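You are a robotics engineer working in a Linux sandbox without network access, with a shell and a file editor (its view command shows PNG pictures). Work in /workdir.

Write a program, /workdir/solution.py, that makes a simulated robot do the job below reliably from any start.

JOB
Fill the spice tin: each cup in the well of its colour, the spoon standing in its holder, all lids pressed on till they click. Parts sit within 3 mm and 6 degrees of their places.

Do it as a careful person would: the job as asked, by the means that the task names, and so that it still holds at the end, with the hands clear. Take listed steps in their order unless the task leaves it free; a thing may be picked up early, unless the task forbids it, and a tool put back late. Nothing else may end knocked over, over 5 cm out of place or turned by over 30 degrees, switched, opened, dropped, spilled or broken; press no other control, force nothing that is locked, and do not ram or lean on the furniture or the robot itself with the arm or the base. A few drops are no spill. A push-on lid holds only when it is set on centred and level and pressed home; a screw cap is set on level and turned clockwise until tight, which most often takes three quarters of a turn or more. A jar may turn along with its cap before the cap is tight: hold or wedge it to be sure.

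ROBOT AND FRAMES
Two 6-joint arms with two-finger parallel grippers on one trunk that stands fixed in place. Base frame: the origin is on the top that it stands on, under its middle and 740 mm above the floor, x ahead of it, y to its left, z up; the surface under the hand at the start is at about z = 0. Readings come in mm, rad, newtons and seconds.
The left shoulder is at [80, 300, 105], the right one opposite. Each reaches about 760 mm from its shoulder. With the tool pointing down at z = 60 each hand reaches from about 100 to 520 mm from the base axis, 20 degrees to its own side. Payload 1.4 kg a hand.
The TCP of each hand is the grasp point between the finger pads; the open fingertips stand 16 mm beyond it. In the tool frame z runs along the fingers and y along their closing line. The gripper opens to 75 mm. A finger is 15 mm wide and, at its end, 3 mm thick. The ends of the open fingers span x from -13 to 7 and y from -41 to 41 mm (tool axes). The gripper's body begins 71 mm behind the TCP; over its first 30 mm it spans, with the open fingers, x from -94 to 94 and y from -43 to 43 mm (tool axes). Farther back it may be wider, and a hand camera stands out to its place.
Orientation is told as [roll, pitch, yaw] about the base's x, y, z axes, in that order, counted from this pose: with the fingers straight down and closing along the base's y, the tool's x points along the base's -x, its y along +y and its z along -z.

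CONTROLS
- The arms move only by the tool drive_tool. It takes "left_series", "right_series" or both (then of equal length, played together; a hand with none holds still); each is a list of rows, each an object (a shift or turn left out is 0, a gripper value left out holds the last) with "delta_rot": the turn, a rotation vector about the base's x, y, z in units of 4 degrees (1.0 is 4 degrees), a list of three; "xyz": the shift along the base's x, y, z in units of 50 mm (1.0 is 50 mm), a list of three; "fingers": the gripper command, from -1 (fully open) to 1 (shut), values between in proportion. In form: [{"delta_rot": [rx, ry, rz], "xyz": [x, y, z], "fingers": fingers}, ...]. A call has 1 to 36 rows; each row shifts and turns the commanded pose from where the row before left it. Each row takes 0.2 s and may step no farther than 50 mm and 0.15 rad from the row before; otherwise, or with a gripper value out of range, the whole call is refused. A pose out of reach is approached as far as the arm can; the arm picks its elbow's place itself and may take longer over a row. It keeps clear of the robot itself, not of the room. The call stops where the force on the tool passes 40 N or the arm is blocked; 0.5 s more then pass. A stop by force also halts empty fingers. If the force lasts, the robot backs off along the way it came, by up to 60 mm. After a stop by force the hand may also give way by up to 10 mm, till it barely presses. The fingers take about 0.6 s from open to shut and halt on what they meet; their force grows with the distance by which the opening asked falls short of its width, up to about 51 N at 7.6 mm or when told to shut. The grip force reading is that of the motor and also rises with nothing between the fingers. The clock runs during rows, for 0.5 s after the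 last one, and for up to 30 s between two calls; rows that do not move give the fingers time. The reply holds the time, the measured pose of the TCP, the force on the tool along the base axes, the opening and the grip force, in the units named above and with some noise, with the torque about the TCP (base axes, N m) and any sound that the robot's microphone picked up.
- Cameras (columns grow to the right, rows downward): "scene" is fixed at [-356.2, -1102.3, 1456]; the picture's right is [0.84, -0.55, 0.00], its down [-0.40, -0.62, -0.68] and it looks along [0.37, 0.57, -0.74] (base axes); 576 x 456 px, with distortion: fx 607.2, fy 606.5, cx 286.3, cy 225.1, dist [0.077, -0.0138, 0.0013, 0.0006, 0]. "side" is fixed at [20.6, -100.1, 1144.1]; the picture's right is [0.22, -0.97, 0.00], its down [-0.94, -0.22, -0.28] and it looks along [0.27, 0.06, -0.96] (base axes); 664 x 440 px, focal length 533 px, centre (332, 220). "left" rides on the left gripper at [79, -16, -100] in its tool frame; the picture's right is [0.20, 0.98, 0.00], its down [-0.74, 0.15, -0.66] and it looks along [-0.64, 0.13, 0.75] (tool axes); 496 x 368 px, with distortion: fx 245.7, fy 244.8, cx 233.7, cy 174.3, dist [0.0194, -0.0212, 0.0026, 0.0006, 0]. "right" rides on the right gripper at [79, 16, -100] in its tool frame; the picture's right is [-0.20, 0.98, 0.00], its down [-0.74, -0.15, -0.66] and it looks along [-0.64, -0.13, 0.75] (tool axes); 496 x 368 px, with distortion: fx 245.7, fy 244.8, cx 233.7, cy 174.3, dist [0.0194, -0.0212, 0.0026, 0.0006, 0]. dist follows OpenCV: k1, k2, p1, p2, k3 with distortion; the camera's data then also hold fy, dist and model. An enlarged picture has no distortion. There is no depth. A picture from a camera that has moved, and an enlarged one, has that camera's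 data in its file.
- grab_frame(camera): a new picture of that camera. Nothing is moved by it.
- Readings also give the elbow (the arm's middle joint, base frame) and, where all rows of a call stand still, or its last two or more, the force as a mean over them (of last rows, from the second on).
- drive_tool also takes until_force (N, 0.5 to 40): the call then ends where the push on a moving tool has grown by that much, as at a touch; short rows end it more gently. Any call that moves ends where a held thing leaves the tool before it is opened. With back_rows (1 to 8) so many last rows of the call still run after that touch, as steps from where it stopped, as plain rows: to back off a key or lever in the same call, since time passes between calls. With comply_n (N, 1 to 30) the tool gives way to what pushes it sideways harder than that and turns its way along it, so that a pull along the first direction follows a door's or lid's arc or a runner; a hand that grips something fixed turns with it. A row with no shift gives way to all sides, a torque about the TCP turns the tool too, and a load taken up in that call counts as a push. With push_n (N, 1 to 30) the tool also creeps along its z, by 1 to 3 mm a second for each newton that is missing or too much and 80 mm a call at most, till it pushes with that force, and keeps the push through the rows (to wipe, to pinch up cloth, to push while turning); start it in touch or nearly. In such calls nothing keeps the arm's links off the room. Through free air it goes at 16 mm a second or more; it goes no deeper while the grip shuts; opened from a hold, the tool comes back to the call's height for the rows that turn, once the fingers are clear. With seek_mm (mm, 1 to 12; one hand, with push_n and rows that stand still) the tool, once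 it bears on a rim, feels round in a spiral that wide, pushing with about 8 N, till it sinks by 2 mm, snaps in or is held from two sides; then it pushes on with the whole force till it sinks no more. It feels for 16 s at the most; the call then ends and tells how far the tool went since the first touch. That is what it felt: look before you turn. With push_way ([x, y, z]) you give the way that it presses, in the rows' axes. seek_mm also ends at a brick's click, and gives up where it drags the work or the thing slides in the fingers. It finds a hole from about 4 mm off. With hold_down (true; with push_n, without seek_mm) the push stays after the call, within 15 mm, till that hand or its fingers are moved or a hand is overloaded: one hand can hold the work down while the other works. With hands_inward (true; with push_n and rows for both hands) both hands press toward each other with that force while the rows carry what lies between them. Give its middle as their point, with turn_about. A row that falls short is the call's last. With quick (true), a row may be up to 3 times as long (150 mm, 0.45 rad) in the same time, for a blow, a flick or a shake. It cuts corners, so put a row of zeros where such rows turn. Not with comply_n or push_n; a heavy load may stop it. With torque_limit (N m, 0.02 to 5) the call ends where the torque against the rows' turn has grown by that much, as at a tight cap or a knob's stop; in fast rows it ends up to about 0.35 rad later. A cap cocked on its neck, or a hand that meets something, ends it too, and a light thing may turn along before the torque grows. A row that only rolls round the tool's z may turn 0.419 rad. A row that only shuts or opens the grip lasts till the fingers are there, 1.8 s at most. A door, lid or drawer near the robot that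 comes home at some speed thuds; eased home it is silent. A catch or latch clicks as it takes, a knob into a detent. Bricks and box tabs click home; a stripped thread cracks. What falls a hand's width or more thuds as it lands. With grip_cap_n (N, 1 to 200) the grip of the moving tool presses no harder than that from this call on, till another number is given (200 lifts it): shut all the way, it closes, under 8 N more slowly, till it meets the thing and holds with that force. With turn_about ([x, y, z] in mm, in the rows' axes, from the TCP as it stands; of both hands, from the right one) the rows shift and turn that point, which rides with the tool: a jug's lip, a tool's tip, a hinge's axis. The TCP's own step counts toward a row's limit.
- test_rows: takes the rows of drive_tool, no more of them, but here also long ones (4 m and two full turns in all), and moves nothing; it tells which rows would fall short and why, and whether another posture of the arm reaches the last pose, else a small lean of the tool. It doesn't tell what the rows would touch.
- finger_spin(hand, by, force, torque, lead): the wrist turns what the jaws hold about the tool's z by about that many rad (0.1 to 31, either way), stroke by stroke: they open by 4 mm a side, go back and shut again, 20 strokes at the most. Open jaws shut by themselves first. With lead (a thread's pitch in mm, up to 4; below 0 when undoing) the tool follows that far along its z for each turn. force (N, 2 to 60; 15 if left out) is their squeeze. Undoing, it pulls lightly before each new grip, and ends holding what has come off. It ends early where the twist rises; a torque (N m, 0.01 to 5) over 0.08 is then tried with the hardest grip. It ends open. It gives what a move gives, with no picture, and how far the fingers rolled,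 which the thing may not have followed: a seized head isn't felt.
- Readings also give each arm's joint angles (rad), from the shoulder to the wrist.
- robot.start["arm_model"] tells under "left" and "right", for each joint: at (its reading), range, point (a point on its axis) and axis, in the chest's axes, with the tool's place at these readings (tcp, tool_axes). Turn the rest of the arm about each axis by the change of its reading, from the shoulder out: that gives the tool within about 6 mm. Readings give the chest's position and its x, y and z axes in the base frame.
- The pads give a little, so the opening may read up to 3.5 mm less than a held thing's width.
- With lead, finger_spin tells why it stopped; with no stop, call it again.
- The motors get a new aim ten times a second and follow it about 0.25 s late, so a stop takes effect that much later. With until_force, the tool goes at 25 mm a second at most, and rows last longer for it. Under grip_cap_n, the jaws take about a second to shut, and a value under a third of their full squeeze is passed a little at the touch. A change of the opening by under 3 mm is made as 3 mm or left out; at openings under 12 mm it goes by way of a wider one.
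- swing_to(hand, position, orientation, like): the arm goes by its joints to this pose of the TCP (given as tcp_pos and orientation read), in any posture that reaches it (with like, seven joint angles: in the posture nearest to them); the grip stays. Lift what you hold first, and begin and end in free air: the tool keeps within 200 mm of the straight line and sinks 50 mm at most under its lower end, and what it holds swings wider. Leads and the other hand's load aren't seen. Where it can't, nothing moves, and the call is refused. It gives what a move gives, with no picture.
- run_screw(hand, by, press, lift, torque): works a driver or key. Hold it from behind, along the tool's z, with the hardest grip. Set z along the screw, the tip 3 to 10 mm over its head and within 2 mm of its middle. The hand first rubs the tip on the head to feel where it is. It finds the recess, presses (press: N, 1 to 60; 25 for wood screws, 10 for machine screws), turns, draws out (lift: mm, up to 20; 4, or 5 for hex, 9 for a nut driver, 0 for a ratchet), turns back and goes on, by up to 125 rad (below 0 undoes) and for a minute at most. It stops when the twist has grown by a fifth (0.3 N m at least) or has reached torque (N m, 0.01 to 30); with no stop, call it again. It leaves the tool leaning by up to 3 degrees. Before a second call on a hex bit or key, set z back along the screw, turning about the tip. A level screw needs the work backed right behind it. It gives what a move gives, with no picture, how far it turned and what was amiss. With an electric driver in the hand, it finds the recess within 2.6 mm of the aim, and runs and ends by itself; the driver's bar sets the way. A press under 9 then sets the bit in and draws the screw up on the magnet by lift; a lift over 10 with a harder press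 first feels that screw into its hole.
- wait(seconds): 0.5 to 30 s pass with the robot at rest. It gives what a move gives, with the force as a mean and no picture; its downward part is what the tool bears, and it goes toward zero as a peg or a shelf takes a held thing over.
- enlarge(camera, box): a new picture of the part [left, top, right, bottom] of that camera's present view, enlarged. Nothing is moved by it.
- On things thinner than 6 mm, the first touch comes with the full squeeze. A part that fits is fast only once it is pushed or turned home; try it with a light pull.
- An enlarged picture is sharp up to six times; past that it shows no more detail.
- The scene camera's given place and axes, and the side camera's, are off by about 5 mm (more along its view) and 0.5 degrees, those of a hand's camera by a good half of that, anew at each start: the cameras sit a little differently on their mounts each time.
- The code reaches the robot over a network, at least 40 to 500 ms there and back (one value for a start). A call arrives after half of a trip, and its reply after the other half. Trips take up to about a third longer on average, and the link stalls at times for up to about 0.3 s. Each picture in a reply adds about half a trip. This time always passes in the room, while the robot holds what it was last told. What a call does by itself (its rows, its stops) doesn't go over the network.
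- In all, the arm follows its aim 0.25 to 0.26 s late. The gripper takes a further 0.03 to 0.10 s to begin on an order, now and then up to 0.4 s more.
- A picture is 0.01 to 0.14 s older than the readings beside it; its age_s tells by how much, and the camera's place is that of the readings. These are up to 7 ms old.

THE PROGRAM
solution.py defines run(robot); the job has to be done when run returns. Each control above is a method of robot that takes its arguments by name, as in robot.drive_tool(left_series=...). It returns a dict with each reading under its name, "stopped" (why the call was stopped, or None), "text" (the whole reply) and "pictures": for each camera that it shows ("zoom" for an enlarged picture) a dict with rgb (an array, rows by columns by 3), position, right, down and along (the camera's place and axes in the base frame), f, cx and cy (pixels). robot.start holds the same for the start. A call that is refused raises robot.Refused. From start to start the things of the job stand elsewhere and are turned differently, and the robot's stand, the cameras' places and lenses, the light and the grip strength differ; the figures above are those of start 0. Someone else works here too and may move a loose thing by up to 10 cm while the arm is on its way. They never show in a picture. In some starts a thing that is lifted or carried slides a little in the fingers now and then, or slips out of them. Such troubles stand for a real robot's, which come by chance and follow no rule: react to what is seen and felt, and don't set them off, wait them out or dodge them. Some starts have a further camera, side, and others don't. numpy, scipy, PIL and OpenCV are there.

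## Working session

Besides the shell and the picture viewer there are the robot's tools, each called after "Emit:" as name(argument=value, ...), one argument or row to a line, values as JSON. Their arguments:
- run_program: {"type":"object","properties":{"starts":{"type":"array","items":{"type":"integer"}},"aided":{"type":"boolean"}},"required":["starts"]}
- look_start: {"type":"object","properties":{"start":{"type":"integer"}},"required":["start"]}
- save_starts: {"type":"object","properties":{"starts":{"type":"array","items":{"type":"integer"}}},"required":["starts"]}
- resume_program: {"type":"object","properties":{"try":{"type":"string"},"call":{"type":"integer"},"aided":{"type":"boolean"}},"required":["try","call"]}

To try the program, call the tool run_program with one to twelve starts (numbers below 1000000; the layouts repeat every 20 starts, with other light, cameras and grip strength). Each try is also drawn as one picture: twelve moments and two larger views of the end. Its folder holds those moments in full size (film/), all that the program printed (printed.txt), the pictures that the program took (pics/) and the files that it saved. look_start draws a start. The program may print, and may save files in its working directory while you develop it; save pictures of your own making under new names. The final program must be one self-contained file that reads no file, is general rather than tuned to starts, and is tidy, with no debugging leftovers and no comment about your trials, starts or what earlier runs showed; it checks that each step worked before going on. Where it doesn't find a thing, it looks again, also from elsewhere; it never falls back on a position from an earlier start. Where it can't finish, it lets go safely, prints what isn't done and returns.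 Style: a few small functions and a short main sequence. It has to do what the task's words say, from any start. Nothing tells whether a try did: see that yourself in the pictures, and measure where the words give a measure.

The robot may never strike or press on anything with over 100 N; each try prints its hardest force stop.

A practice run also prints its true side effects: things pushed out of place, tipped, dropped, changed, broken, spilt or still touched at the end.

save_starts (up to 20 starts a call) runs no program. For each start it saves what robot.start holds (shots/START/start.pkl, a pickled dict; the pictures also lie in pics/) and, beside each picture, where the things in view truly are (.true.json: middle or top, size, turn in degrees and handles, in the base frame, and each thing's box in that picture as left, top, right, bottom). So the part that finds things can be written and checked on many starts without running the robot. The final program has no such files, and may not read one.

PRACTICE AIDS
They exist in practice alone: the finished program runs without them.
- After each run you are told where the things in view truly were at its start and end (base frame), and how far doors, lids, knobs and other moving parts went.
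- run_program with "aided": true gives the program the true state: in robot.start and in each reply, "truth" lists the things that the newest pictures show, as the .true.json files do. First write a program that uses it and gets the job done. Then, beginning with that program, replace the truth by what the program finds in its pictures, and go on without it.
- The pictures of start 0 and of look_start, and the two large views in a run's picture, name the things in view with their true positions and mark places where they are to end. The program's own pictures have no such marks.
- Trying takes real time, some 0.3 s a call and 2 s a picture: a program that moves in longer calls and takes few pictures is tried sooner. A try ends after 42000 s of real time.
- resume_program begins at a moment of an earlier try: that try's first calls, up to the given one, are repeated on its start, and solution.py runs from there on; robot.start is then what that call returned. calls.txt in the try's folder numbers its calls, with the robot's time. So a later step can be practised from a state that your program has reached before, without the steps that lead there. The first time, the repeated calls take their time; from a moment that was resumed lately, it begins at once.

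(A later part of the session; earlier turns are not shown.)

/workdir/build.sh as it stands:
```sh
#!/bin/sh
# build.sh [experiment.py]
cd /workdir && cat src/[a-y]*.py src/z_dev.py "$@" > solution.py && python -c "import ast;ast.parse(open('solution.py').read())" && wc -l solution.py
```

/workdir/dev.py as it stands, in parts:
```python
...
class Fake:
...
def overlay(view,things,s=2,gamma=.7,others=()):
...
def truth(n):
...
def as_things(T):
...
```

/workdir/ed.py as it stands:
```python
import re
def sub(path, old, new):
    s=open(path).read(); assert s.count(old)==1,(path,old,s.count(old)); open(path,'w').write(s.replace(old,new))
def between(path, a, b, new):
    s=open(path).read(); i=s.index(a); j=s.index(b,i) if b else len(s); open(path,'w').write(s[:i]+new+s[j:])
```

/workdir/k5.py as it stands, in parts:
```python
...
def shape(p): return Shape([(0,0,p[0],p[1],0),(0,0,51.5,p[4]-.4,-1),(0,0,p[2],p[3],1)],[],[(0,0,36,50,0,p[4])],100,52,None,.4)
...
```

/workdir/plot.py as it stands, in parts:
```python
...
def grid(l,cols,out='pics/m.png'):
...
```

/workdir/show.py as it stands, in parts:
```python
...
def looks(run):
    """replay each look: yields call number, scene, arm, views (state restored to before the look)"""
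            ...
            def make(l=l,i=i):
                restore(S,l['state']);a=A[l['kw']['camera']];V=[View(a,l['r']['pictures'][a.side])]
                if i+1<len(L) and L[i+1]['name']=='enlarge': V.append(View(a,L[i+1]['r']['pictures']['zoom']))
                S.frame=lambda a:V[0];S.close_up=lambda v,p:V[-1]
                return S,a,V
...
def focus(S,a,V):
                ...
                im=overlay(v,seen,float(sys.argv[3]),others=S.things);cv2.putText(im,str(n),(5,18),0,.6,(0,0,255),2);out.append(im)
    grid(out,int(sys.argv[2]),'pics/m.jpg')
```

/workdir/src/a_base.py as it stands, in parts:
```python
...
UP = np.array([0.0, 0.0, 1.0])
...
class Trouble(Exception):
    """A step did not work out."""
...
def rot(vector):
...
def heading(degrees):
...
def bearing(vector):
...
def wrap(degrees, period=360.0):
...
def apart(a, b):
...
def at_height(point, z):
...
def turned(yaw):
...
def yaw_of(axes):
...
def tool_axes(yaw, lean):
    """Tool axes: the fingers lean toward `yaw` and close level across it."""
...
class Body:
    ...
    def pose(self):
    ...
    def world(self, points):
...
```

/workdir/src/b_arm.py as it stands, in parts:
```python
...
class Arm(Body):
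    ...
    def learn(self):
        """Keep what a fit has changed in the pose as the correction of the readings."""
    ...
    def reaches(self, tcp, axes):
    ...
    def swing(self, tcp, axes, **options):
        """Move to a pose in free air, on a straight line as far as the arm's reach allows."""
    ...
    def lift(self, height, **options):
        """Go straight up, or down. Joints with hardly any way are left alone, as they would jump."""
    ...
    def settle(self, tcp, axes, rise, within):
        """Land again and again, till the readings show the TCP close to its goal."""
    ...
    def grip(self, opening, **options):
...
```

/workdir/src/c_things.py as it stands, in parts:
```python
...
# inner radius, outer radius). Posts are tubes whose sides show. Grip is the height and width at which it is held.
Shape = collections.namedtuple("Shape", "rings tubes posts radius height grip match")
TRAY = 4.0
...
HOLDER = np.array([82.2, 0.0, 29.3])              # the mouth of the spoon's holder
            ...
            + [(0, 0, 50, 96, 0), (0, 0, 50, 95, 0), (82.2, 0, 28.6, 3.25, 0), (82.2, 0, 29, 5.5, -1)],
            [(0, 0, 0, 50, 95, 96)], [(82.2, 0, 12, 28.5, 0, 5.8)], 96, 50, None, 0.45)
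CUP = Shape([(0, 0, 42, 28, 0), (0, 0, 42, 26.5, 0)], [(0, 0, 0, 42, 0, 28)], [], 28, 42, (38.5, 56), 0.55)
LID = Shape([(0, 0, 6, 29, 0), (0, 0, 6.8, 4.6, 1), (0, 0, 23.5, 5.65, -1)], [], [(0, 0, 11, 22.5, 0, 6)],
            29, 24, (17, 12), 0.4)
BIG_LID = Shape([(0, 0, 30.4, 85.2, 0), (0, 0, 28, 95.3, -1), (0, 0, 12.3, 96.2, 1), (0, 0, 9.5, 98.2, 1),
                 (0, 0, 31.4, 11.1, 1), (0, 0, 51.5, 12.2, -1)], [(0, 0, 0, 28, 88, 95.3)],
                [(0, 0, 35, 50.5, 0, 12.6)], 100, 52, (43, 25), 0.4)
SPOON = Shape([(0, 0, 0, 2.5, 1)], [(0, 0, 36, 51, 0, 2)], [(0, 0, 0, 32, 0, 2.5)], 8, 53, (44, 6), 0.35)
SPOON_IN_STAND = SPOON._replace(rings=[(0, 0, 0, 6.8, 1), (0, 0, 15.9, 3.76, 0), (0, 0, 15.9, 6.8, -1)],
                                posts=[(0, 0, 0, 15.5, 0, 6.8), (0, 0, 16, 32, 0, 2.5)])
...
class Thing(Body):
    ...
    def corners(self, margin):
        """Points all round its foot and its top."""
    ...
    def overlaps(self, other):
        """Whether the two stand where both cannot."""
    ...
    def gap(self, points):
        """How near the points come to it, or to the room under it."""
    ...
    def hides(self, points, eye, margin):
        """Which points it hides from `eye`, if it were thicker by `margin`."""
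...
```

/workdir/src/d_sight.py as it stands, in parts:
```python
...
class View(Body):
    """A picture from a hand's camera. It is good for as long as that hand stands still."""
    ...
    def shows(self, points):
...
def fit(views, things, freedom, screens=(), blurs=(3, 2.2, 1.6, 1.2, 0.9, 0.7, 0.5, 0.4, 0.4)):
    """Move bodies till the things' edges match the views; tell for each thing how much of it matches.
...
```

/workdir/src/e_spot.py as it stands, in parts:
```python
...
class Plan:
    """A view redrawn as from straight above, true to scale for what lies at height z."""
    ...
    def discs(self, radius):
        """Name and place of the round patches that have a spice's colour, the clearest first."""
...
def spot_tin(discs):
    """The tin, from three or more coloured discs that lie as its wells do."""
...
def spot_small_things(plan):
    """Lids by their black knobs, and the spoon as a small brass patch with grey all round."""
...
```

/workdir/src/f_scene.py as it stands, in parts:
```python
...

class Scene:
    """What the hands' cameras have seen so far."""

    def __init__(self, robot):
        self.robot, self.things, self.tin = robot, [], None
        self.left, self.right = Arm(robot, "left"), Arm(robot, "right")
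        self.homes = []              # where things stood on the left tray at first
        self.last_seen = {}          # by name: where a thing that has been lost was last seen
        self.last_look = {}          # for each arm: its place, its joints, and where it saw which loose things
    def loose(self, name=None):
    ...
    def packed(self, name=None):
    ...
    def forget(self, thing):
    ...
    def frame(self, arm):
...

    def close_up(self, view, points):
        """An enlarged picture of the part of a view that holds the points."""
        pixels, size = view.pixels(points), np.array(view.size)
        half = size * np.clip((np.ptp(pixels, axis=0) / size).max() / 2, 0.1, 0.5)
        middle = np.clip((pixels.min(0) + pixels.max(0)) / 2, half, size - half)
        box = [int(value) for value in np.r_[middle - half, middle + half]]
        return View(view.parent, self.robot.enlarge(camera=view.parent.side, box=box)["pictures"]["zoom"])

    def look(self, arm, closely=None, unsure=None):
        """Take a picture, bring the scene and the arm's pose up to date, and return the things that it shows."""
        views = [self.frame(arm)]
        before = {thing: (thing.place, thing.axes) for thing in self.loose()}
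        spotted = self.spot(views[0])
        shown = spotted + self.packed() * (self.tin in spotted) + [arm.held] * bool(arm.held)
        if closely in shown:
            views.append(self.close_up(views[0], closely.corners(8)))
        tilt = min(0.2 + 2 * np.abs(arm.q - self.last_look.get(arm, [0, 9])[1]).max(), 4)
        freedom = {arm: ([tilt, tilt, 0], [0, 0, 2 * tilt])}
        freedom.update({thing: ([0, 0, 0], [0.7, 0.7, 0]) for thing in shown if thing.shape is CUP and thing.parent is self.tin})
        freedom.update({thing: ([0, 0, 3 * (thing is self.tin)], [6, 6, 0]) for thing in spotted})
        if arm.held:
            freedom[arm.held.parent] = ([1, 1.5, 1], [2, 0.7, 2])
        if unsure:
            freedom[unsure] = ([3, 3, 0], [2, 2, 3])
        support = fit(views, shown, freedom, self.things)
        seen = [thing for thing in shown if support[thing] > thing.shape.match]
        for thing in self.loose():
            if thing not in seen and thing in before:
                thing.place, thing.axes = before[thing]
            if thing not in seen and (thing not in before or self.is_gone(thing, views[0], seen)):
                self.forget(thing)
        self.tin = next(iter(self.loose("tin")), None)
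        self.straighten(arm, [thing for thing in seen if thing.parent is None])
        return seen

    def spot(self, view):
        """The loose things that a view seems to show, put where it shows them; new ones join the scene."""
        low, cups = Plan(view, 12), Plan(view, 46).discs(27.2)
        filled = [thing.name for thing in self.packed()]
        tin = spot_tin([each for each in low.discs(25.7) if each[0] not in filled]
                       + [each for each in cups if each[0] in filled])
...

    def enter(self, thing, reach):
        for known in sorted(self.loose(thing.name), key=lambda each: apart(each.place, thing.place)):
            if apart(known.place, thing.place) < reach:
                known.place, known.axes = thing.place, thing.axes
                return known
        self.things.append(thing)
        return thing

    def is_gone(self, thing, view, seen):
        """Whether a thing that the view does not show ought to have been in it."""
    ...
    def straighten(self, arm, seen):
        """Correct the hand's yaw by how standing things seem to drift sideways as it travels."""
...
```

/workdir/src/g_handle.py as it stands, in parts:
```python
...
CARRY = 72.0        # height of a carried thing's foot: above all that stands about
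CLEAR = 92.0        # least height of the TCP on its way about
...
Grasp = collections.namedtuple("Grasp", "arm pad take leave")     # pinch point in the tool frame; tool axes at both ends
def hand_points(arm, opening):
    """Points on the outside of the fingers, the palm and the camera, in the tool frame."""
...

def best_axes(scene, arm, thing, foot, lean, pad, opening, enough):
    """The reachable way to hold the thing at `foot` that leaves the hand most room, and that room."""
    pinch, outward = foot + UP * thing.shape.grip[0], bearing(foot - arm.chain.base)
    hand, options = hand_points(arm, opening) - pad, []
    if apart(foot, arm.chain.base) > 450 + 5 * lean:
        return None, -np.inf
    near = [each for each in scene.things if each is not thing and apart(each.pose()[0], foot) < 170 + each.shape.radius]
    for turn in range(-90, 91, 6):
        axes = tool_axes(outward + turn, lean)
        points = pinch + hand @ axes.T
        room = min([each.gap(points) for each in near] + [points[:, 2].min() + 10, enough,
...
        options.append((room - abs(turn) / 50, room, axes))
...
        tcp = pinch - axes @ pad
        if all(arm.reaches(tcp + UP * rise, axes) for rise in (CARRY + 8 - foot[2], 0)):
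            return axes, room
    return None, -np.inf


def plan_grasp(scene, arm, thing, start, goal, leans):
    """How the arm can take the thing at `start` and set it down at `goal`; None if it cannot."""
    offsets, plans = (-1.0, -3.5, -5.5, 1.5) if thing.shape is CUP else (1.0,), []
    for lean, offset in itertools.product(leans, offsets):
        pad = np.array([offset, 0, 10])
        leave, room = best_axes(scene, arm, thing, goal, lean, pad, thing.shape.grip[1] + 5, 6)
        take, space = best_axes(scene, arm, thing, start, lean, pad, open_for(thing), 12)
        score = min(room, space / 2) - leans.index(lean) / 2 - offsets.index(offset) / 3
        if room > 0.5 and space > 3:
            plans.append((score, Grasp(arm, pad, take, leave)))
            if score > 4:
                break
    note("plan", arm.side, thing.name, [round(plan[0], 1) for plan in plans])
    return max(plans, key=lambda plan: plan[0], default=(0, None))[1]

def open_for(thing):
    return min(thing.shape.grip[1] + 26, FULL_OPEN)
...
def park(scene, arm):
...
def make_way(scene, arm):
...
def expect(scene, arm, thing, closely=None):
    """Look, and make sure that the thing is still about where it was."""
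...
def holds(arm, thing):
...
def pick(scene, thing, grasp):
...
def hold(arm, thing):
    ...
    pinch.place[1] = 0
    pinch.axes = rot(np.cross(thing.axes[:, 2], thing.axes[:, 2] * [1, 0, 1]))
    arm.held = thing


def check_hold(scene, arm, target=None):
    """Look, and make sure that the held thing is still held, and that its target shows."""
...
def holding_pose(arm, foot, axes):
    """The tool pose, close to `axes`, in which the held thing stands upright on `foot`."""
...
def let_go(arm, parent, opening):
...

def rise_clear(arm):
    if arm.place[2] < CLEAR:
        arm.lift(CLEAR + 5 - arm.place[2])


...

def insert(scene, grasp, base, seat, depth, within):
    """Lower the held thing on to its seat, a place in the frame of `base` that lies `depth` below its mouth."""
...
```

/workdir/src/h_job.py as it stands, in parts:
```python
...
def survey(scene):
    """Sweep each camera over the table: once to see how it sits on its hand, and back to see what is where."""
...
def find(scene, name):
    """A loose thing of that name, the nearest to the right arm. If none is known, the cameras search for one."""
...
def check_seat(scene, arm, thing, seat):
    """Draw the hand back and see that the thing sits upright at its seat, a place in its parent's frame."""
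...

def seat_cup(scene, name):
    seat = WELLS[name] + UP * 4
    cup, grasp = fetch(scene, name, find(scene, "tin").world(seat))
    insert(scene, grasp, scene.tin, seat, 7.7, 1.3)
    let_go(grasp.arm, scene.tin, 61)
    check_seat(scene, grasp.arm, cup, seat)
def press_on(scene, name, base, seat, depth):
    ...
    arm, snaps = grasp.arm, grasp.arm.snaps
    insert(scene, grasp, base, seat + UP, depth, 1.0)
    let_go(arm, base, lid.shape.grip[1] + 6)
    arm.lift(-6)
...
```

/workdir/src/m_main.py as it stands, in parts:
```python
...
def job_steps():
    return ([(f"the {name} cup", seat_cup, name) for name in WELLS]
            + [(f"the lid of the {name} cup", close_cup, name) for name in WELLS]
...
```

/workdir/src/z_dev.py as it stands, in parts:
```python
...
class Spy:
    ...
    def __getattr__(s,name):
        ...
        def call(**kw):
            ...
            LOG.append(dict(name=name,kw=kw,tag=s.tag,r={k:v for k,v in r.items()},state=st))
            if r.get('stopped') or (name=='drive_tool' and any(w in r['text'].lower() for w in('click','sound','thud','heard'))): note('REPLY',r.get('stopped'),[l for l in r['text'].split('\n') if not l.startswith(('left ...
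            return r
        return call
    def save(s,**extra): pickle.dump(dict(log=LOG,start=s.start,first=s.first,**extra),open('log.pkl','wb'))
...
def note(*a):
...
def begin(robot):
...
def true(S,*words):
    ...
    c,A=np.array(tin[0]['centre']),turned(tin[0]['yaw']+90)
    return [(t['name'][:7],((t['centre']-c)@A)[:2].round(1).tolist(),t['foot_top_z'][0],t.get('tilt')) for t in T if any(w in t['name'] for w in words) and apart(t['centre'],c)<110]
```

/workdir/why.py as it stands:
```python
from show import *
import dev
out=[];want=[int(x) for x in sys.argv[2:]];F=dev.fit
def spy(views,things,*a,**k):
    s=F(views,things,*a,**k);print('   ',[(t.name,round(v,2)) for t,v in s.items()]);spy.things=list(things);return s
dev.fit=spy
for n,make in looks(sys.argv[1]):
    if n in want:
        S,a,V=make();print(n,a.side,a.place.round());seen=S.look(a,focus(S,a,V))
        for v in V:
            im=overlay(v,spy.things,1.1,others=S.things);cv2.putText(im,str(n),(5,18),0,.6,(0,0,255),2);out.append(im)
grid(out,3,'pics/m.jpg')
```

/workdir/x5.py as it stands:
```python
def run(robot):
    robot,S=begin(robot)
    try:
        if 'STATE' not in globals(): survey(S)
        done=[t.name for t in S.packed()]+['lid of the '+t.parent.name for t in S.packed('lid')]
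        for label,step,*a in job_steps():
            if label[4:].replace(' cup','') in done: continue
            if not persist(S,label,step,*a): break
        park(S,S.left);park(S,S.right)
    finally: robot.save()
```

```bash
cd /workdir && cat > /tmp/e.py <<'E'
from ed import *
p='src/c_things.py'
sub(p,'"rings tubes posts radius height grip match"','"rings tubes posts radius height grip"')
sub(p,"96, 50, None, 0.45)","96, 50, None)")
sub(p,"(38.5, 56), 0.55)","(38.5, 56))")
sub(p,"(17, 12), 0.4)","(17, 12))")
sub(p,"(43, 25), 0.4)","(43, 25))")
sub(p,"(44, 6), 0.35)","(44, 6))")
p='src/f_scene.py'
between(p,"    def close_up(","    def enter(",'''    def close_up(self, view, points):
        """An enlarged picture of the part of a view that holds the points, in a list; none if they fill the view."""
        pixels, size = view.pixels(points), np.array(view.size)
        half = size * max((np.ptp(pixels, axis=0) / size).max() / 2, 0.1)
        if half[0] > 0.4 * size[0]:
            return []
        middle = np.clip((pixels.min(0) + pixels.max(0)) / 2, half, size - half)
        box = [int(value) for value in np.r_[middle - half, middle + half]]
        return [View(view.parent, self.robot.enlarge(camera=view.parent.side, box=box)["pictures"]["zoom"])]

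    def look(self, arm, closely=None, unsure=None):
        """Take a picture, bring the scene and the arm's pose up to date, and return the things that it shows."""
        view, before = self.frame(arm), {thing: (thing.place, thing.axes) for thing in self.loose()}
        spotted = self.spot(view)
        spotted += [thing for thing in before if thing not in spotted and apart(arm.place, thing.place) < thing.shape.radius + 20]
        shown = spotted + self.packed() * (self.tin in spotted) + [arm.held] * bool(arm.held)
        views = [view] + (self.close_up(view, closely.corners(8)) if closely in shown else [])
        tilt = min(0.2 + 2 * np.abs(arm.q - self.last_look.get(arm, [0, 9])[1]).max(), 4)
        freedom = {arm: ([tilt, tilt, 0], [0, 0, 2 * tilt])}
        freedom.update({thing: ([0, 0, 3 * (thing is self.tin)], [6, 6, 0]) for thing in spotted})
        freedom.update({thing: ([0, 0, 0], [0.7, 0.7, 0]) for thing in self.packed() if thing.shape is CUP})
        if arm.held:
            freedom[arm.held.parent] = ([1, 1.5, 1], [2, 0.7, 2])
        if unsure:
            freedom[unsure] = ([3, 3, 0], [2, 2, 3])
        support = fit(views, shown, freedom, self.things)
        seen = [thing for thing in shown if support[thing] > 0.4]
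        if self.tin not in seen and sum(thing in seen for thing in self.packed()) > 4:
            seen.append(self.tin)
        for thing in self.loose():
            if thing not in seen and thing in before:
                thing.place, thing.axes = before[thing]
            if thing not in seen and (thing not in before or self.is_gone(thing, view, seen)):
                self.forget(thing)
        self.tin = next(iter(self.loose("tin")), None)
        self.straighten(arm, [thing for thing in seen if thing.parent is None])
        return seen

    def spot(self, view):
        """The loose things that a view seems to show, put where it shows them; new ones join the scene."""
        low, cups = Plan(view, 12), Plan(view, 46).discs(27.2)
        filled = [thing.name for thing in self.packed()]
        tin = spot_tin([each for each in low.discs(25.7) if each[0] not in filled]
                       + [each for each in cups if each[0] in filled])
        spotted = [self.enter(tin, 1000)] if tin else []
        self.tin = next(iter(self.loose("tin")), None)
        for thing in [Thing(name, CUP, at_height(place, TRAY)) for name, place in cups] + spot_small_things(low):
            top = thing.world(UP * thing.shape.height)[None]
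            known = spotted + [each for each in self.things if each.parent or each is self.tin]
            if thing.place[0] < FARTHEST and not any(
                    each.overlaps(thing) or each.hides(top, low.eye, 3)[0] for each in known):
                spotted.append(self.enter(thing, 45))
        return spotted

''')
sub(p,'''class Scene:''','''FARTHEST = 515.0          # x of the hands' reach; what shows beyond it is drawn on the instruction sheet


class Scene:''')
p='show.py'
sub(p,"S.close_up=lambda v,p:V[-1]","S.close_up=lambda v,p:V[1:]")
E
python /tmp/e.py; python why.py 018_start1 105 264 696 811 730| cut -c1-250; cat mkstate.py; sed -n 689,698p runs/018_start1/calls.txt | cut -c1-80
```

```text
105 left [255.  29.  97.]
    [('chilli', np.float64(0.64)), ('mustard', np.float64(0.65)), ('urad', np.float64(0.52)), ('cumin', np.float64(0.66)), ('masoor', np.float64(0.67)), ('lid', np.float64(0.58)), ('lid', np.float64(0.61))]
264 left [205. -23.  96.]
    [('fennel', np.float64(0.49))]
696 right [ 289. -559.   75.]
    [('big lid', np.float64(0.82))]
730 right [ 343. -202.   95.]
    [('tin', np.float64(0.0)), ('masoor', np.float64(0.6)), ('chilli', np.float64(0.55)), ('cumin', np.float64(0.57)), ('mustard', np.float64(0.52)), ('lid', np.float64(0.63)), ('lid', np.float64(0.71)), ('lid', np.float64(0.72)), ('lid', np.float64(
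811 right [ 293. -552.   76.]
    [('big lid', np.float64(0.82))]
"""mkstate.py RUN CALL -> state.py ; resume at CALL (the next call must be a grab_frame)"""
import pickle,sys,base64
d=pickle.load(open(f'/workdir/runs/{sys.argv[1]}/log.pkl','rb'));n=int(sys.argv[2]);l=d['log'][n-d.get('first',0)]
assert l['state'],l['name']
st=dict(call=n,state=l['state'],start={k:v for k,v in d['start'].items() if k not in('pictures','truth')})
open('/workdir/state.py','w').write('import base64\nSTATE=pickle.loads(base64.b64decode(%r))\n'%base64.b64encode(pickle.dumps(st)))
689 1069.2 s drive_tool
690 1070.9 s drive_tool
691 1071.0 s grab_frame
692 1071.3 s enlarge
693 1076.0 s drive_tool
694 1076.2 s grab_frame
695 1079.6 s drive_tool
696 1079.7 s grab_frame
697 1081.4 s drive_tool
698 1083.3 s drive_tool
```

```bash
cd /workdir && python mkstate.py 018_start1 695 && python - <<'E'
from ed import *
p='src/z_dev.py'
between(p,"    return [(t['name'][:7]",None,'''    h=[a.place for a in(S.right,S.left) if a.held]or[S.right.place]
    L=sorted([t for t in T if any(w in t['name'].replace('clear ','') for w in words) and apart(t['centre'],c)<110],key=lambda t:apart(t['centre'],h[0]))[:1]
    return ' '.join('TRUE %s z%g t%s'%(((t['centre']-c)@A)[:2].round(1).tolist(),t['foot_top_z'][0],t.get('tilt')) for t in L)
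''')
sub(p,"note('REPLY',r.get('stopped'),[l for l in r['text'].split('\\n') if not l.startswith(('left_','right_','chest','time'))],[k for k in r if not k.startswith(('left_','right_','chest','time'))])","note('REPLY',r.get('stopped'),r.get('heard'))")
sub('src/g_handle.py','[round(plan[0], 1) for plan in plans])','np.array([plan[0] for plan in plans])[-2:])')
E
./build.sh state.py x5.py; python - <<'E'
import pickle
d=pickle.load(open('/workdir/runs/018_start1/log.pkl','rb'))
print(set(t['name'] for l in d['log'][690:] for t in l['r'].get('truth',[])))
E
```

```text
1150 solution.py
{'round spice tin', 'turmeric cup', 'mustard cup', 'fennel cup', 'clear cup lid', 'urad cup', 'masoor cup', 'little brass spoon', 'chilli cup', 'cumin cup'}
```

Emit:
resume_program(
  try="018_start1",
  call=695,
  aided=true,
)

```text
start 1: the program ran to its end; ended at 1124 s after 29 calls; force stops 0; side effects: none; picture: runs/019_start1/film.png
truly, at the start (base frame, mm): round spice tin middle [345.0, -199.0, 25.0], turned -89.0 degrees; little brass spoon middle [412.0, 263.0, 30.0], turned -89.0 degrees; mustard cup middle [207.0, -16.0, 25.0], turned -89.0 degrees; masoor cup middle [206.0, 76.0, 25.0], turned -89.0 degrees; turmeric cup middle [205.0, 168.0, 25.0], turned -89.0 degrees; fennel cup middle [203.0, 260.0, 25.0], turned -89.0 degrees; cumin cup middle [311.0, -14.0, 25.0], turned -89.0 degrees; chilli cup middle [310.0, 78.0, 25.0], turned -89.0 degrees; urad cup middle [309.0, 170.0, 25.0], turned -89.0 degrees; clear cup lid middle [307.0, 262.0, 16.0], turned -89.0 degrees; clear cup lid middle [415.0, -13.0, 16.0], turned -89.0 degrees; clear cup lid middle [414.0, 79.0, 16.0], turned -89.0 degrees; clear cup lid middle [413.0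, 171.0, 16.0], turned -89.0 degrees; clear cup lid middle [197.0, -387.0, 16.0], turned -92.0 degrees; clear cup lid middle [301.0, -391.0, 16.0], turned -92.0 degrees; clear cup lid middle [405.0, -394.0, 16.0], turned -92.0 degrees
truly, at the end (base frame, mm): round spice tin middle [346.0, -237.0, 25.0], turned -90.0 degrees; little brass spoon middle [412.0, 263.0, 30.0], turned -89.0 degrees; mustard cup middle [398.0, -207.0, 25.0], turned -101.0 degrees; masoor cup middle [294.0, -207.0, 25.0], turned 173.0 degrees; turmeric cup middle [346.0, -238.0, 25.0], turned -145.0 degrees; fennel cup middle [346.0, -177.0, 25.0], turned -133.0 degrees; cumin cup middle [293.0, -269.0, 25.0], turned -123.0 degrees; chilli cup middle [347.0, -299.0, 25.0], turned -78.0 degrees; urad cup middle [399.0, -268.0, 25.0], turned 157.0 degrees; clear cup lid middle [294.0, -207.0, 53.0], turned -179.0 degrees; clear cup lid middle [347.0, -299.0, 53.0], turned -122.0 degrees; clear cup lid middle [293.0, -269.0, 53.0], turned -177.0 degrees; clear cup lid middle [346.0, -177.0, 53.0], turned -171.0 degrees; clear cup lid middle [346.0, -238.0, 53.0], turned -15.0 degrees; clear cup lid middle [399.0, -268.0, 53.0], turned -60.0 degrees; clear cup lid middle [398.0, -207.0, 53.0], turned -59.0 degrees
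[0] plan right big lid [6.0]
[699] over big lid [-1.9, 3.0, 17.7]
[702] over big lid [-1.3, 1.6, 18.9]
[703] down [-1.9, 1.8, -0.1]
[705] gripped 24.6 [-1.6, -0.1, 0.3] [-0.1, -0.1, 0.0]
[707] lifted [-1.1, -0.2, 0.1] [-0.2, 0.0, 0.0]
[709] top [-2.3, 2.7, 29.7] [0.8, -0.0]
[714] settled [-0.4, -0.9, 12.8]
[715] mouth [0.6, -0.8, 12.6] [0.4, 0.1] 
[717] sunk [0.6, 0.0, 0.4] [-0.3, 0.2] [0.3, 1.4, 3.8] 
[720] REPLY None snap
[720] press 10 [0.2, 0.7, 12.6] [344.8, -201.2, 88.6]
[723] seated big lid True [0.2, 0.2, 0.4] 1.0 
[723] DONE the big lid
```

```bash
cd /workdir
cat > /tmp/e.py <<'E'
from ed import *
p='src/g_handle.py'
between(p,"def best_axes","def open_for",'''def best_axes(scene, arm, thing, foot, lean, pad, opening, enough, yaw=None):
    """The reachable way to hold the thing at `foot` that leaves the hand most room, and that room.

    The fingers lean away from the arm's base or across that way; given `yaw`, roughly toward that."""
    if apart(foot, arm.chain.base) > 450 + 5 * lean:
        return None, -np.inf
    pinch, hand, options = foot + UP * thing.shape.grip[0], hand_points(arm, opening) - pad, []
    near = [each for each in scene.things if each is not thing and apart(each.pose()[0], foot) < 170 + each.shape.radius]
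    for turn in range(-90, 91, 6) if yaw is None else range(-36, 37, 6):
        axes = tool_axes(turn + (bearing(foot - arm.chain.base) if yaw is None else yaw), lean)
        points = pinch + hand @ axes.T
        room = min([each.gap(points) for each in near] + [points[:, 2].min() + 10, enough,
                   np.linalg.norm((points - arm.chain.base)[:, :2], axis=1).min() - 62])
        options.append((room - abs(turn) / 50, room, axes))
    for _, room, axes in sorted(options, key=lambda option: -option[0])[:20]:
        tcp = pinch - axes @ pad
        if all(arm.reaches(tcp + UP * rise, axes) for rise in (CARRY + 8 - foot[2], 0)):
            return axes, room
    return None, -np.inf


def plan_grasp(scene, arm, thing, start, goal, leans, yaw=None):
    """How the arm can take the thing at `start` and set it down at `goal`; None if it cannot."""
    pads, plans = thing.shape.grip[2], []
    for lean, (x, z) in itertools.product(leans, pads):
        pad = np.array([x, 0, z])
        leave, room = best_axes(scene, arm, thing, goal, lean, pad, thing.shape.grip[1] + 5, 6)
        take, space = best_axes(scene, arm, thing, start, lean, pad, open_for(thing), 12, yaw)
        score = min(room, space / 2) - leans.index(lean) / 2 - pads.index((x, z)) / 3
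        if room > 0.5 and space > 3:
            plans.append((score, Grasp(arm, pad, take, leave)))
            if score > 4:
                break
    note("plan", arm.side, thing.name, np.array([plan[0] for plan in plans])[-2:])
    return max(plans, key=lambda plan: plan[0], default=(0, None))[1]


''')
sub(p,'''def rise_clear(arm):
    if arm.place[2] < CLEAR:
        arm.lift(CLEAR + 5 - arm.place[2])
''','''def rise_clear(scene, arm):
    """Raise the fingertips above all that stands about."""
    height = max([CLEAR] + [thing.pose()[0][2] + thing.shape.height + 32 for thing in scene.packed()])
    if arm.place[2] < height:
        arm.lift(height + 3 - arm.place[2])
''')
sub(p,"    rise_clear(arm)\n","    rise_clear(scene, arm)\n")
between(p,"def insert(",None,'''def insert(scene, grasp, base, seat, depth, within, look):
    """Lower the held thing on to its seat, a place in the frame of `base` that lies `depth` below its mouth."""
    arm = grasp.arm

    def miss():
        return arm.held.pose()[0] - base.world(seat)

    for attempt in range(8):
        above = base.world(seat) + UP * (depth + 6)
        arm.settle(*holding_pose(arm, above, grasp.leave), CARRY - above[2], 0.7 * within)
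        note("settled", miss())
        look()
        note("mouth", miss(), np.degrees(arm.held.pose()[1][:2, 2]), true(scene, arm.held.name))
        if np.hypot(*miss()[:2]) < within * (1 + attempt / 6):
            arm.lift(-miss()[2] - 4)
            look()
            note("sunk", miss(), np.degrees(arm.held.pose()[1][:2, 2]), arm.force, true(scene, arm.held.name))
            if miss()[2] < 0.6 * depth and np.hypot(*miss()[:2]) < 3:
                return
    raise Trouble(f"the {arm.held.name} does not go in")


def carry_over(scene, grasp, goal):
    grasp.arm.swing(*holding_pose(grasp.arm, at_height(goal, CARRY + 3), grasp.leave))
    check_hold(scene, grasp.arm, scene.tin)
    note("top", grasp.arm.held.pose()[0] - goal, np.degrees(grasp.arm.held.pose()[1][:2, 2]))


''')
sub(p,'''    pinch.axes = rot(np.cross(thing.axes[:, 2], thing.axes[:, 2] * [1, 0, 1]))
''','''    pinch.axes = rot(np.cross(thing.axes[:, 2], thing.axes[:, 2] * [1, 0, 1]))
    if isinstance(thing, Spoon):         # the pinch turns its bowl flat to the pads
        thing.shape, thing.axes = SPOON, thing.axes @ turned(wrap(yaw_of(arm.axes) + 90 - yaw_of(thing.pose()[1]), 180))
''')
p='src/c_things.py'
sub(p,"(38.5, 56))","(38.5, 56, [(-1, 10), (-3.5, 10), (-5.5, 10), (1.5, 10)]))")
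sub(p,"(17, 12))","(17, 12, [(1, 10)]))")
sub(p,"(43, 25))","(43, 25, [(1, 10)]))")
sub(p,"(44, 6))","(43, 6, [(-2, 7)]))")
p='src/f_scene.py'
sub(p,"([0, 0, 3 * (thing is self.tin)], [6, 6, 0])","([0, 0, 3 * (thing.name in (\"tin\", \"spoon\"))], [6, 6, 0])")
p='src/m_main.py'
sub(p,"rise_clear(arm)","rise_clear(scene, arm)")
sub(p,'''    return ([(f"the {name} cup"''','''    return ([("the spoon", stand_spoon)] + [(f"the {name} cup"''')
p='src/h_job.py'
sub(p,"    rise_clear(arm)\n","    rise_clear(scene, arm)\n")
sub(p,'''    insert(scene, grasp, scene.tin, seat, 7.7, 1.3)
''','''    carry_over(scene, grasp, scene.tin.world(seat))
    insert(scene, grasp, scene.tin, seat, 7.7, 1.3, lambda: check_hold(scene, grasp.arm, scene.tin))
''')
sub(p,'''    insert(scene, grasp, base, seat + UP, depth, 1.0)
''','''    carry_over(scene, grasp, base.world(seat))
    insert(scene, grasp, base, seat + UP, depth, 1.0, lambda: check_hold(scene, arm, scene.tin))
''')
sub(p,'''def seat_cup(''','''def overlook(scene, arm, thing, point, least):
    """Look at a thing from at least so far before and above a point of it."""
    yaw = bearing(point - arm.chain.base)
    places = [at_height(point - distance * heading(yaw), distance + 10) for distance in range(least, 340, 10)]
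    arm.swing(next((tcp for tcp in places if arm.reaches(tcp, tool_axes(yaw, 33))), places[-1]), tool_axes(yaw, 33))
    expect(scene, arm, thing, thing)


def watch(scene, arm, helper):
    """See the held spoon and its holder from two sides, since one camera cannot tell depth finely enough."""
    spoon, views = arm.held, []
    points = np.vstack([spoon.corners(4), scene.tin.world(HOLDER - 14 * UP)])
    for view in (scene.frame(arm), scene.frame(helper)):
        views += [view] + scene.close_up(view, points)
    freedom = {arm: ([0.5] * 3, [3] * 3), helper: ([0.3] * 3, [1] * 3), spoon.parent: ([1, 2, 1], [2, 0.7, 2])}
    support = fit(views, [scene.tin, spoon], freedom, scene.things)
    note("watch", np.array(list(support.values())) * 100)
    arm.learn()
    helper.learn()
    if min(support.values()) < 0.4 or not holds(arm, spoon):
        raise Trouble("the spoon is not seen at its holder")


def plan_spoon(scene, spoon, goal):
    """No hand can take the spoon over from the other, so one has to lean far enough to reach both ends."""
    for lean, (arm, yaw) in itertools.product(range(15, 60, 5), ((scene.left, -90), (scene.right, 90))):
        grasp = plan_grasp(scene, arm, spoon, spoon.place, goal, (lean,), yaw + yaw_of(spoon.axes))
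        if grasp:
            return grasp
    raise Trouble("there is no way to move the spoon")


def stand_spoon(scene):
    """One hand sets the handle into the mouth of the holder and lets it slide home; the other one watches."""
    spoon, tin, seat = find(scene, "spoon"), find(scene, "tin"), HOLDER - 6 * UP
    grasp = plan_spoon(scene, spoon, tin.world(seat - 4 * UP))
    arm, helper = grasp.arm, scene.right if grasp.arm is scene.left else scene.left
    make_way(scene, arm)
    overlook(scene, arm, spoon, spoon.place, 110)
    pick(scene, spoon, grasp)
    overlook(scene, arm, tin, tin.world(HOLDER), 170)
    carry_over(scene, grasp, tin.world(HOLDER))
    overlook(scene, helper, tin, tin.world(HOLDER), 170)
    watch(scene, arm, helper)
    insert(scene, grasp, tin, seat, 6, 0.9, lambda: watch(scene, arm, helper))
    let_go(arm, tin, 22)
    spoon.place = at_height(HOLDER, 4)
    rise_clear(scene, arm)
    check_seat(scene, helper, spoon, spoon.place)
    park(scene, helper)


def seat_cup(''')
E
python /tmp/e.py; cat > t9.py <<'E'
from dev import *
import dev;dev.note=lambda *a:None;dev.expect=lambda *a:None
for n in range(20):
    st=pickle.load(open(f'shots/{n}/start.pkl','rb'));S=Scene(Fake(st));S.things=as_things(truth(n));S.tin=tin=S.loose('tin')[0]
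    if not S.loose('spoon'): print(n,'no spoon');continue
    sp=S.loose('spoon')[0];sp.shape=SPOON_IN_STAND
    try: g=plan_spoon(S,sp,tin.world(HOLDER-10*UP))
    except Trouble: print(n,'FAIL');continue
    out=[]
    for a in(S.left,S.right): a.swing=lambda p,A,a=a:out.append('%s%d%s'%(a.side[0],p[2]-10,'' if a.reaches(p,A) else '!'))
    h=S.right if g.arm is S.left else S.left
    overlook(S,g.arm,sp,sp.place,110);overlook(S,g.arm,tin,tin.world(HOLDER),170);overlook(S,h,tin,tin.world(HOLDER),170)
    room=lambda foot,A,o:min(e.gap(foot+UP*43+(hand_points(g.arm,o)-g.pad)@A.T) for e in S.things if e is not sp)
    print(n,g.arm.side,'lean %d take %d leave %d spoonyaw %d final-tin %d room %.0f %.0f'%(round(np.degrees(np.arccos(-g.take[2,2]))),yaw_of(g.take),yaw_of(g.leave),yaw_of(sp.axes),wrap(yaw_of(g.leave)+90-yaw_of(tin.axes),180),room(sp.place,g.take,32),room(tin.world(HOLDER-10*UP),g.leave,22)),*out)
E
python t9.py
```

```text
0 left lean 30 take -72 leave -37 spoonyaw 0 final-tin 46 room 76 3 l110 l170 r170
1 left lean 45 take -89 leave -35 spoonyaw 1 final-tin 53 room 80 3 l110 l170 r170
2 left lean 35 take -70 leave -25 spoonyaw 2 final-tin 54 room 75 3 l110 l170 r170
3 left lean 35 take -71 leave -38 spoonyaw 1 final-tin 52 room 75 3 l110 l170 r170
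4 right lean 50 take 74 leave 4 spoonyaw 2 final-tin -86 room 13 7 r110 r170 l170
5 left lean 50 take -84 leave -39 spoonyaw 0 final-tin 52 room 78 3 l110 l170 r170
6 right lean 45 take 81 leave 0 spoonyaw 3 final-tin 88 room 28 8 r110 r170 l330!
7 left lean 30 take -76 leave -42 spoonyaw -4 final-tin 47 room 75 3 l110 l170 r170
8 left lean 35 take -70 leave -35 spoonyaw 2 final-tin 52 room 75 3 l110 l170 r170
9 right lean 55 take 76 leave 7 spoonyaw -2 final-tin -84 room 22 6 r110 r170 l170
10 right lean 35 take 66 leave 0 spoonyaw 0 final-tin 87 room 23 7 r110 r170 l170
11 left lean 40 take -70 leave -39 spoonyaw 2 final-tin 58 room 75 4 l110 l170 r170
12 left lean 45 take -77 leave -31 spoonyaw -5 final-tin 64 room 74 4 l110 l170 r170
13 left lean 45 take -84 leave -51 spoonyaw 0 final-tin 27 room 78 0 l110 l170 r170
14 no spoon
15 left lean 35 take -74 leave -32 spoonyaw 4 final-tin 54 room 77 3 l110 l170 r170
16 no spoon
17 left lean 55 take -84 leave -25 spoonyaw 0 final-tin 64 room 77 4 l110 l170 r170
18 left lean 35 take -72 leave -39 spoonyaw 0 final-tin 52 room 75 3 l110 l170 r170
19 left lean 25 take -79 leave -50 spoonyaw -1 final-tin 34 room 78 2 l110 l170 r170
```

```bash
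cd /workdir && python - <<'E'
from ed import *
p='src/h_job.py'
sub(p,"let_go(arm, tin, 22)","let_go(arm, tin, 15)")
sub(p,"distance + 10) for distance","min(distance + 10, 190)) for distance")
E
sed -i 's/g.leave,22/g.leave,15/' t9.py; python t9.py | cut -d' ' -f1,2,4,6,8,12,15- | paste - - ; cat > x6.py <<'E'
def run(robot):
    robot,S=begin(robot)
    try:
        if 'STATE' not in globals(): survey(S)
        stand_spoon(S)
        park(S,S.left);park(S,S.right)
    except Trouble as e: note('TROUBLE',e)
    finally: robot.save()
E
sed -i '/note("survey"/s/\[(thing.name.*/len(scene.things))/' src/h_job.py; ./build.sh x6.py
```

```text
0 left 30 -72 -37 46 5 l110 l170 r170	1 left 45 -89 -35 53 4 l110 l170 r170
2 left 35 -70 -25 54 5 l110 l170 r170	3 left 35 -71 -38 52 5 l110 l170 r170
4 right 50 74 4 -86 7 r110 r170 l170	5 left 50 -84 -39 52 4 l110 l170 r170
6 right 45 81 0 88 8 r110 r170 l180	7 left 30 -76 -42 47 5 l110 l170 r170
8 left 35 -70 -35 52 5 l110 l170 r170	9 right 55 76 7 -84 7 r110 r170 l170
10 right 35 66 0 87 7 r110 r170 l170	11 left 40 -70 -39 58 5 l110 l170 r170
12 left 45 -77 -31 64 5 l110 l170 r170	13 left 45 -84 -51 27 3 l110 l170 r170
14 no	15 left 35 -74 -32 54 5 l110 l170 r170
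16 no	17 left 55 -84 -25 64 5 l110 l170 r170
18 left 35 -72 -39 52 5 l110 l170 r170	19 left 25 -79 -50 34 4 l110 l170 r170
1208 solution.py
```

Emit:
run_program(
  starts=[1,0,4],
  aided=true,
)

```text
start 1: the program ran to its end; ended at 83 s after 44 calls; force stops 0; side effects: none; picture: runs/020_start1/film.png
truly, at the start (base frame, mm): round spice tin middle [345.0, -199.0, 25.0], turned -89.0 degrees; little brass spoon middle [412.0, 263.0, 30.0], turned -89.0 degrees; mustard cup middle [207.0, -16.0, 25.0], turned -89.0 degrees; masoor cup middle [206.0, 76.0, 25.0], turned -89.0 degrees; turmeric cup middle [205.0, 168.0, 25.0], turned -89.0 degrees; fennel cup middle [203.0, 260.0, 25.0], turned -89.0 degrees; cumin cup middle [311.0, -14.0, 25.0], turned -89.0 degrees; chilli cup middle [310.0, 78.0, 25.0], turned -89.0 degrees; urad cup middle [309.0, 170.0, 25.0], turned -89.0 degrees; clear cup lid middle [307.0, 262.0, 16.0], turned -89.0 degrees; clear cup lid middle [415.0, -13.0, 16.0], turned -89.0 degrees; clear cup lid middle [414.0, 79.0, 16.0], turned -89.0 degrees; clear cup lid middle [413.0, 171.0, 16.0], turned -89.0 degrees; clear cup lid middle [197.0, -387.0, 16.0], turned -92.0 degrees; clear cup lid middle [301.0, -391.0, 16.0], turned -92.0 degrees; clear cup lid middle [405.0, -394.0, 16.0], turned -92.0 degrees
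truly, at the end (base frame, mm): round spice tin middle [345.0, -199.0, 25.0], turned -89.0 degrees; little brass spoon middle [412.0, 263.0, 30.0], turned -89.0 degrees; mustard cup middle [207.0, -16.0, 25.0], turned -89.0 degrees; masoor cup middle [206.0, 76.0, 25.0], turned -89.0 degrees; turmeric cup middle [205.0, 168.0, 25.0], turned -89.0 degrees; fennel cup middle [203.0, 260.0, 25.0], turned -89.0 degrees; cumin cup middle [311.0, -14.0, 25.0], turned -89.0 degrees; chilli cup middle [310.0, 78.0, 25.0], turned -89.0 degrees; urad cup middle [309.0, 170.0, 25.0], turned -89.0 degrees; clear cup lid middle [307.0, 262.0, 16.0], turned -89.0 degrees; clear cup lid middle [415.0, -13.0, 16.0], turned -89.0 degrees; clear cup lid middle [414.0, 79.0, 16.0], turned -89.0 degrees; clear cup lid middle [413.0, 171.0, 16.0], turned -89.0 degrees; clear cup lid middle [197.0, -387.0, 16.0], turned -92.0 degrees; clear cup lid middle [301.0, -391.0, 16.0], turned -92.0 degrees; clear cup lid middle [405.0, -394.0, 16.0], turned -92.0 degrees
[23] mount [5.6, 0.1, 1.3] [1.1, -1.6, 1.1] [-0.0, -0.0, 0.2]
[42] mount [-1.1, -0.6, 0.1] [1.0, 0.5, 1.0] [0.0, 0.0, 3.1]
[42] survey 17
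[42] plan left spoon []
[42] plan right spoon []
[42] plan left spoon []
[42] plan right spoon []
[42] plan left spoon []
[42] plan right spoon []
[42] plan left spoon []
[42] plan right spoon []
[42] plan left spoon []
[42] plan right spoon []
[42] plan left spoon []
[42] plan right spoon []
[42] plan left spoon [5.7]
[44] TROUBLE the spoon is not where it was

start 0: the program ran to its end; ended at 92 s after 44 calls; force stops 0; side effects: none; picture: runs/020_start0/film.png
truly, at the start (base frame, mm): round spice tin middle [377.0, -86.0, 25.0], turned -84.0 degrees; little brass spoon middle [447.0, 369.0, 30.0], turned -90.0 degrees; mustard cup middle [237.0, 94.0, 25.0], turned -90.0 degrees; masoor cup middle [237.0, 186.0, 25.0], turned -90.0 degrees; turmeric cup middle [238.0, 278.0, 25.0], turned -90.0 degrees; fennel cup middle [239.0, 370.0, 25.0], turned -90.0 degrees; cumin cup middle [341.0, 94.0, 25.0], turned -90.0 degrees; chilli cup middle [341.0, 186.0, 25.0], turned -90.0 degrees; urad cup middle [342.0, 278.0, 25.0], turned -90.0 degrees; clear cup lid middle [343.0, 370.0, 16.0], turned -90.0 degrees; clear cup lid middle [445.0, 93.0, 16.0], turned -90.0 degrees; clear cup lid middle [445.0, 185.0, 16.0], turned -90.0 degrees; clear cup lid middle [446.0, 277.0, 16.0], turned -90.0 degrees; clear cup lid middle [221.0, -308.0, 16.0], turned -84.0 degrees; clear cup lid middle [324.0, -297.0, 16.0], turned -84.0 degrees; clear cup lid middle [427.0, -285.0, 16.0], turned -84.0 degrees
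truly, at the end (base frame, mm): round spice tin middle [377.0, -86.0, 25.0], turned -84.0 degrees; little brass spoon middle [447.0, 369.0, 30.0], turned -90.0 degrees; mustard cup middle [237.0, 94.0, 25.0], turned -90.0 degrees; masoor cup middle [237.0, 186.0, 25.0], turned -90.0 degrees; turmeric cup middle [238.0, 278.0, 25.0], turned -90.0 degrees; fennel cup middle [239.0, 370.0, 25.0], turned -90.0 degrees; cumin cup middle [341.0, 94.0, 25.0], turned -90.0 degrees; chilli cup middle [341.0, 186.0, 25.0], turned -90.0 degrees; urad cup middle [342.0, 278.0, 25.0], turned -90.0 degrees; clear cup lid middle [343.0, 370.0, 16.0], turned -90.0 degrees; clear cup lid middle [445.0, 93.0, 16.0], turned -90.0 degrees; clear cup lid middle [445.0, 185.0, 16.0], turned -90.0 degrees; clear cup lid middle [446.0, 277.0, 16.0], turned -90.0 degrees; clear cup lid middle [221.0, -308.0, 16.0], turned -84.0 degrees; clear cup lid middle [324.0, -297.0, 16.0], turned -84.0 degrees; clear cup lid middle [427.0, -285.0, 16.0], turned -84.0 degrees
[23] mount [1.8, -0.7, 0.1] [-0.9, -0.5, 1.2] [-0.0, -0.0, 3.3]
[42] mount [0.5, 0.2, 3.9] [-1.2, 0.2, 2.2] [-0.0, 0.0, 0.5]
[42] survey 16
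[42] plan left spoon []
[42] plan right spoon []
[42] plan left spoon []
[42] plan right spoon []
[42] plan left spoon []
[42] plan right spoon []
[42] plan left spoon [6.0]
[44] TROUBLE the spoon is not where it was

start 4: the program ran to its end; ended at 87 s after 45 calls; force stops 0; side effects: none; picture: runs/020_start4/film.png
truly, at the start (base frame, mm): round spice tin middle [361.0, -272.0, 25.0], turned -89.0 degrees; little brass spoon middle [447.0, 208.0, 30.0], turned -88.0 degrees; mustard cup middle [250.0, -76.0, 25.0], turned -88.0 degrees; masoor cup middle [246.0, 16.0, 25.0], turned -88.0 degrees; turmeric cup middle [242.0, 108.0, 25.0], turned -88.0 degrees; fennel cup middle [239.0, 200.0, 25.0], turned -88.0 degrees; cumin cup middle [354.0, -72.0, 25.0], turned -88.0 degrees; chilli cup middle [350.0, 20.0, 25.0], turned -88.0 degrees; urad cup middle [346.0, 112.0, 25.0], turned -88.0 degrees; clear cup lid middle [343.0, 204.0, 16.0], turned -88.0 degrees; clear cup lid middle [458.0, -68.0, 16.0], turned -88.0 degrees; clear cup lid middle [454.0, 24.0, 16.0], turned -88.0 degrees; clear cup lid middle [450.0, 116.0, 16.0], turned -88.0 degrees; clear cup lid middle [240.0, -447.0, 16.0], turned -89.0 degrees; clear cup lid middle [344.0, -445.0, 16.0], turned -89.0 degrees; clear cup lid middle [448.0, -442.0, 16.0], turned -89.0 degrees
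truly, at the end (base frame, mm): round spice tin middle [361.0, -272.0, 25.0], turned -89.0 degrees; little brass spoon middle [447.0, 208.0, 30.0], turned -88.0 degrees; mustard cup middle [250.0, -76.0, 25.0], turned -88.0 degrees; masoor cup middle [246.0, 16.0, 25.0], turned -88.0 degrees; turmeric cup middle [242.0, 108.0, 25.0], turned -88.0 degrees; fennel cup middle [239.0, 200.0, 25.0], turned -88.0 degrees; cumin cup middle [354.0, -72.0, 25.0], turned -88.0 degrees; chilli cup middle [350.0, 20.0, 25.0], turned -88.0 degrees; urad cup middle [346.0, 112.0, 25.0], turned -88.0 degrees; clear cup lid middle [343.0, 204.0, 16.0], turned -88.0 degrees; clear cup lid middle [458.0, -68.0, 16.0], turned -88.0 degrees; clear cup lid middle [454.0, 24.0, 16.0], turned -88.0 degrees; clear cup lid middle [450.0, 116.0, 16.0], turned -88.0 degrees; clear cup lid middle [240.0, -447.0, 16.0], turned -89.0 degrees; clear cup lid middle [344.0, -445.0, 16.0], turned -89.0 degrees; clear cup lid middle [448.0, -442.0, 16.0], turned -89.0 degrees
[23] mount [2.8, 3.3, -2.5] [1.3, -1.3, -2.3] [-0.0, -0.0, 2.9]
[42] mount [-1.8, -1.1, 4.3] [-0.6, -3.0, 0.3] [-0.0, 0.0, 1.7]
[42] survey 14
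[42] plan left spoon []
[42] plan right spoon []
[42] plan left spoon []
[42] plan right spoon []
[42] plan left spoon []
[42] plan right spoon []
[42] plan left spoon []
[42] plan right spoon []
[42] plan left spoon []
[42] plan right spoon []
[42] plan left spoon []
[42] plan right spoon []
[42] plan left spoon []
[42] plan right spoon []
[42] plan left spoon []
[42] plan right spoon []
[42] plan left spoon []
[42] plan right spoon [6.0]
[45] TROUBLE the spoon is not where it was
```

```bash
cd /workdir && sed -i '/note("plan"/d' src/g_handle.py && cat > why.py <<'E'
# why.py scale RUN:call ...   replay looks, print supports, overlay -> pics/m.jpg
from show import *
import dev
out=[];F=dev.fit
def spy(views,things,*a,**k):
    s=F(views,things,*a,**k);print('   ',' '.join('%s %.2f%s'%(t.name[:4],v,t.pose()[0][:2].round().astype(int).tolist() if t.parent is None else '') for t,v in s.items()));spy.things=list(things);spy.ims=[overlay(v,spy.things,float(sys.argv[1]),others=S.things) for v in views];return s
dev.fit=spy
for arg in sys.argv[2:]:
    run,want=arg.split(':');run=glob.glob('/workdir/runs/'+run.replace('s','_start'))[0].split('/')[-1]
    for n,make in looks(run):
        if str(n) in want.split(','):
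            S,a,V=make();print(run,n,a.side,a.place.round());seen=S.look(a,focus(S,a,V))
            for im in spy.ims: cv2.putText(im,str(n),(5,18),0,.6,(0,0,255),2);out.append(im)
grid(out,3,'pics/m.jpg')
E
python why.py 1.1 020s1:44 020s0:44 020s4:45
```

```text
020_start1 44 left [305. 271. 121.]
    urad 0.69[312, 169] lid 0.47[417, 171] lid 0.66[311, 262]
020_start0 44 left [340. 348. 117.]
    urad 0.83[344, 280] lid 0.57[447, 190] lid 0.50[446, 282] lid 0.71[342, 372]
020_start4 45 right [381. 123. 124.]
    lid 0.64[456, 114] lid 0.73[347, 201] urad 0.79[351, 111]
```

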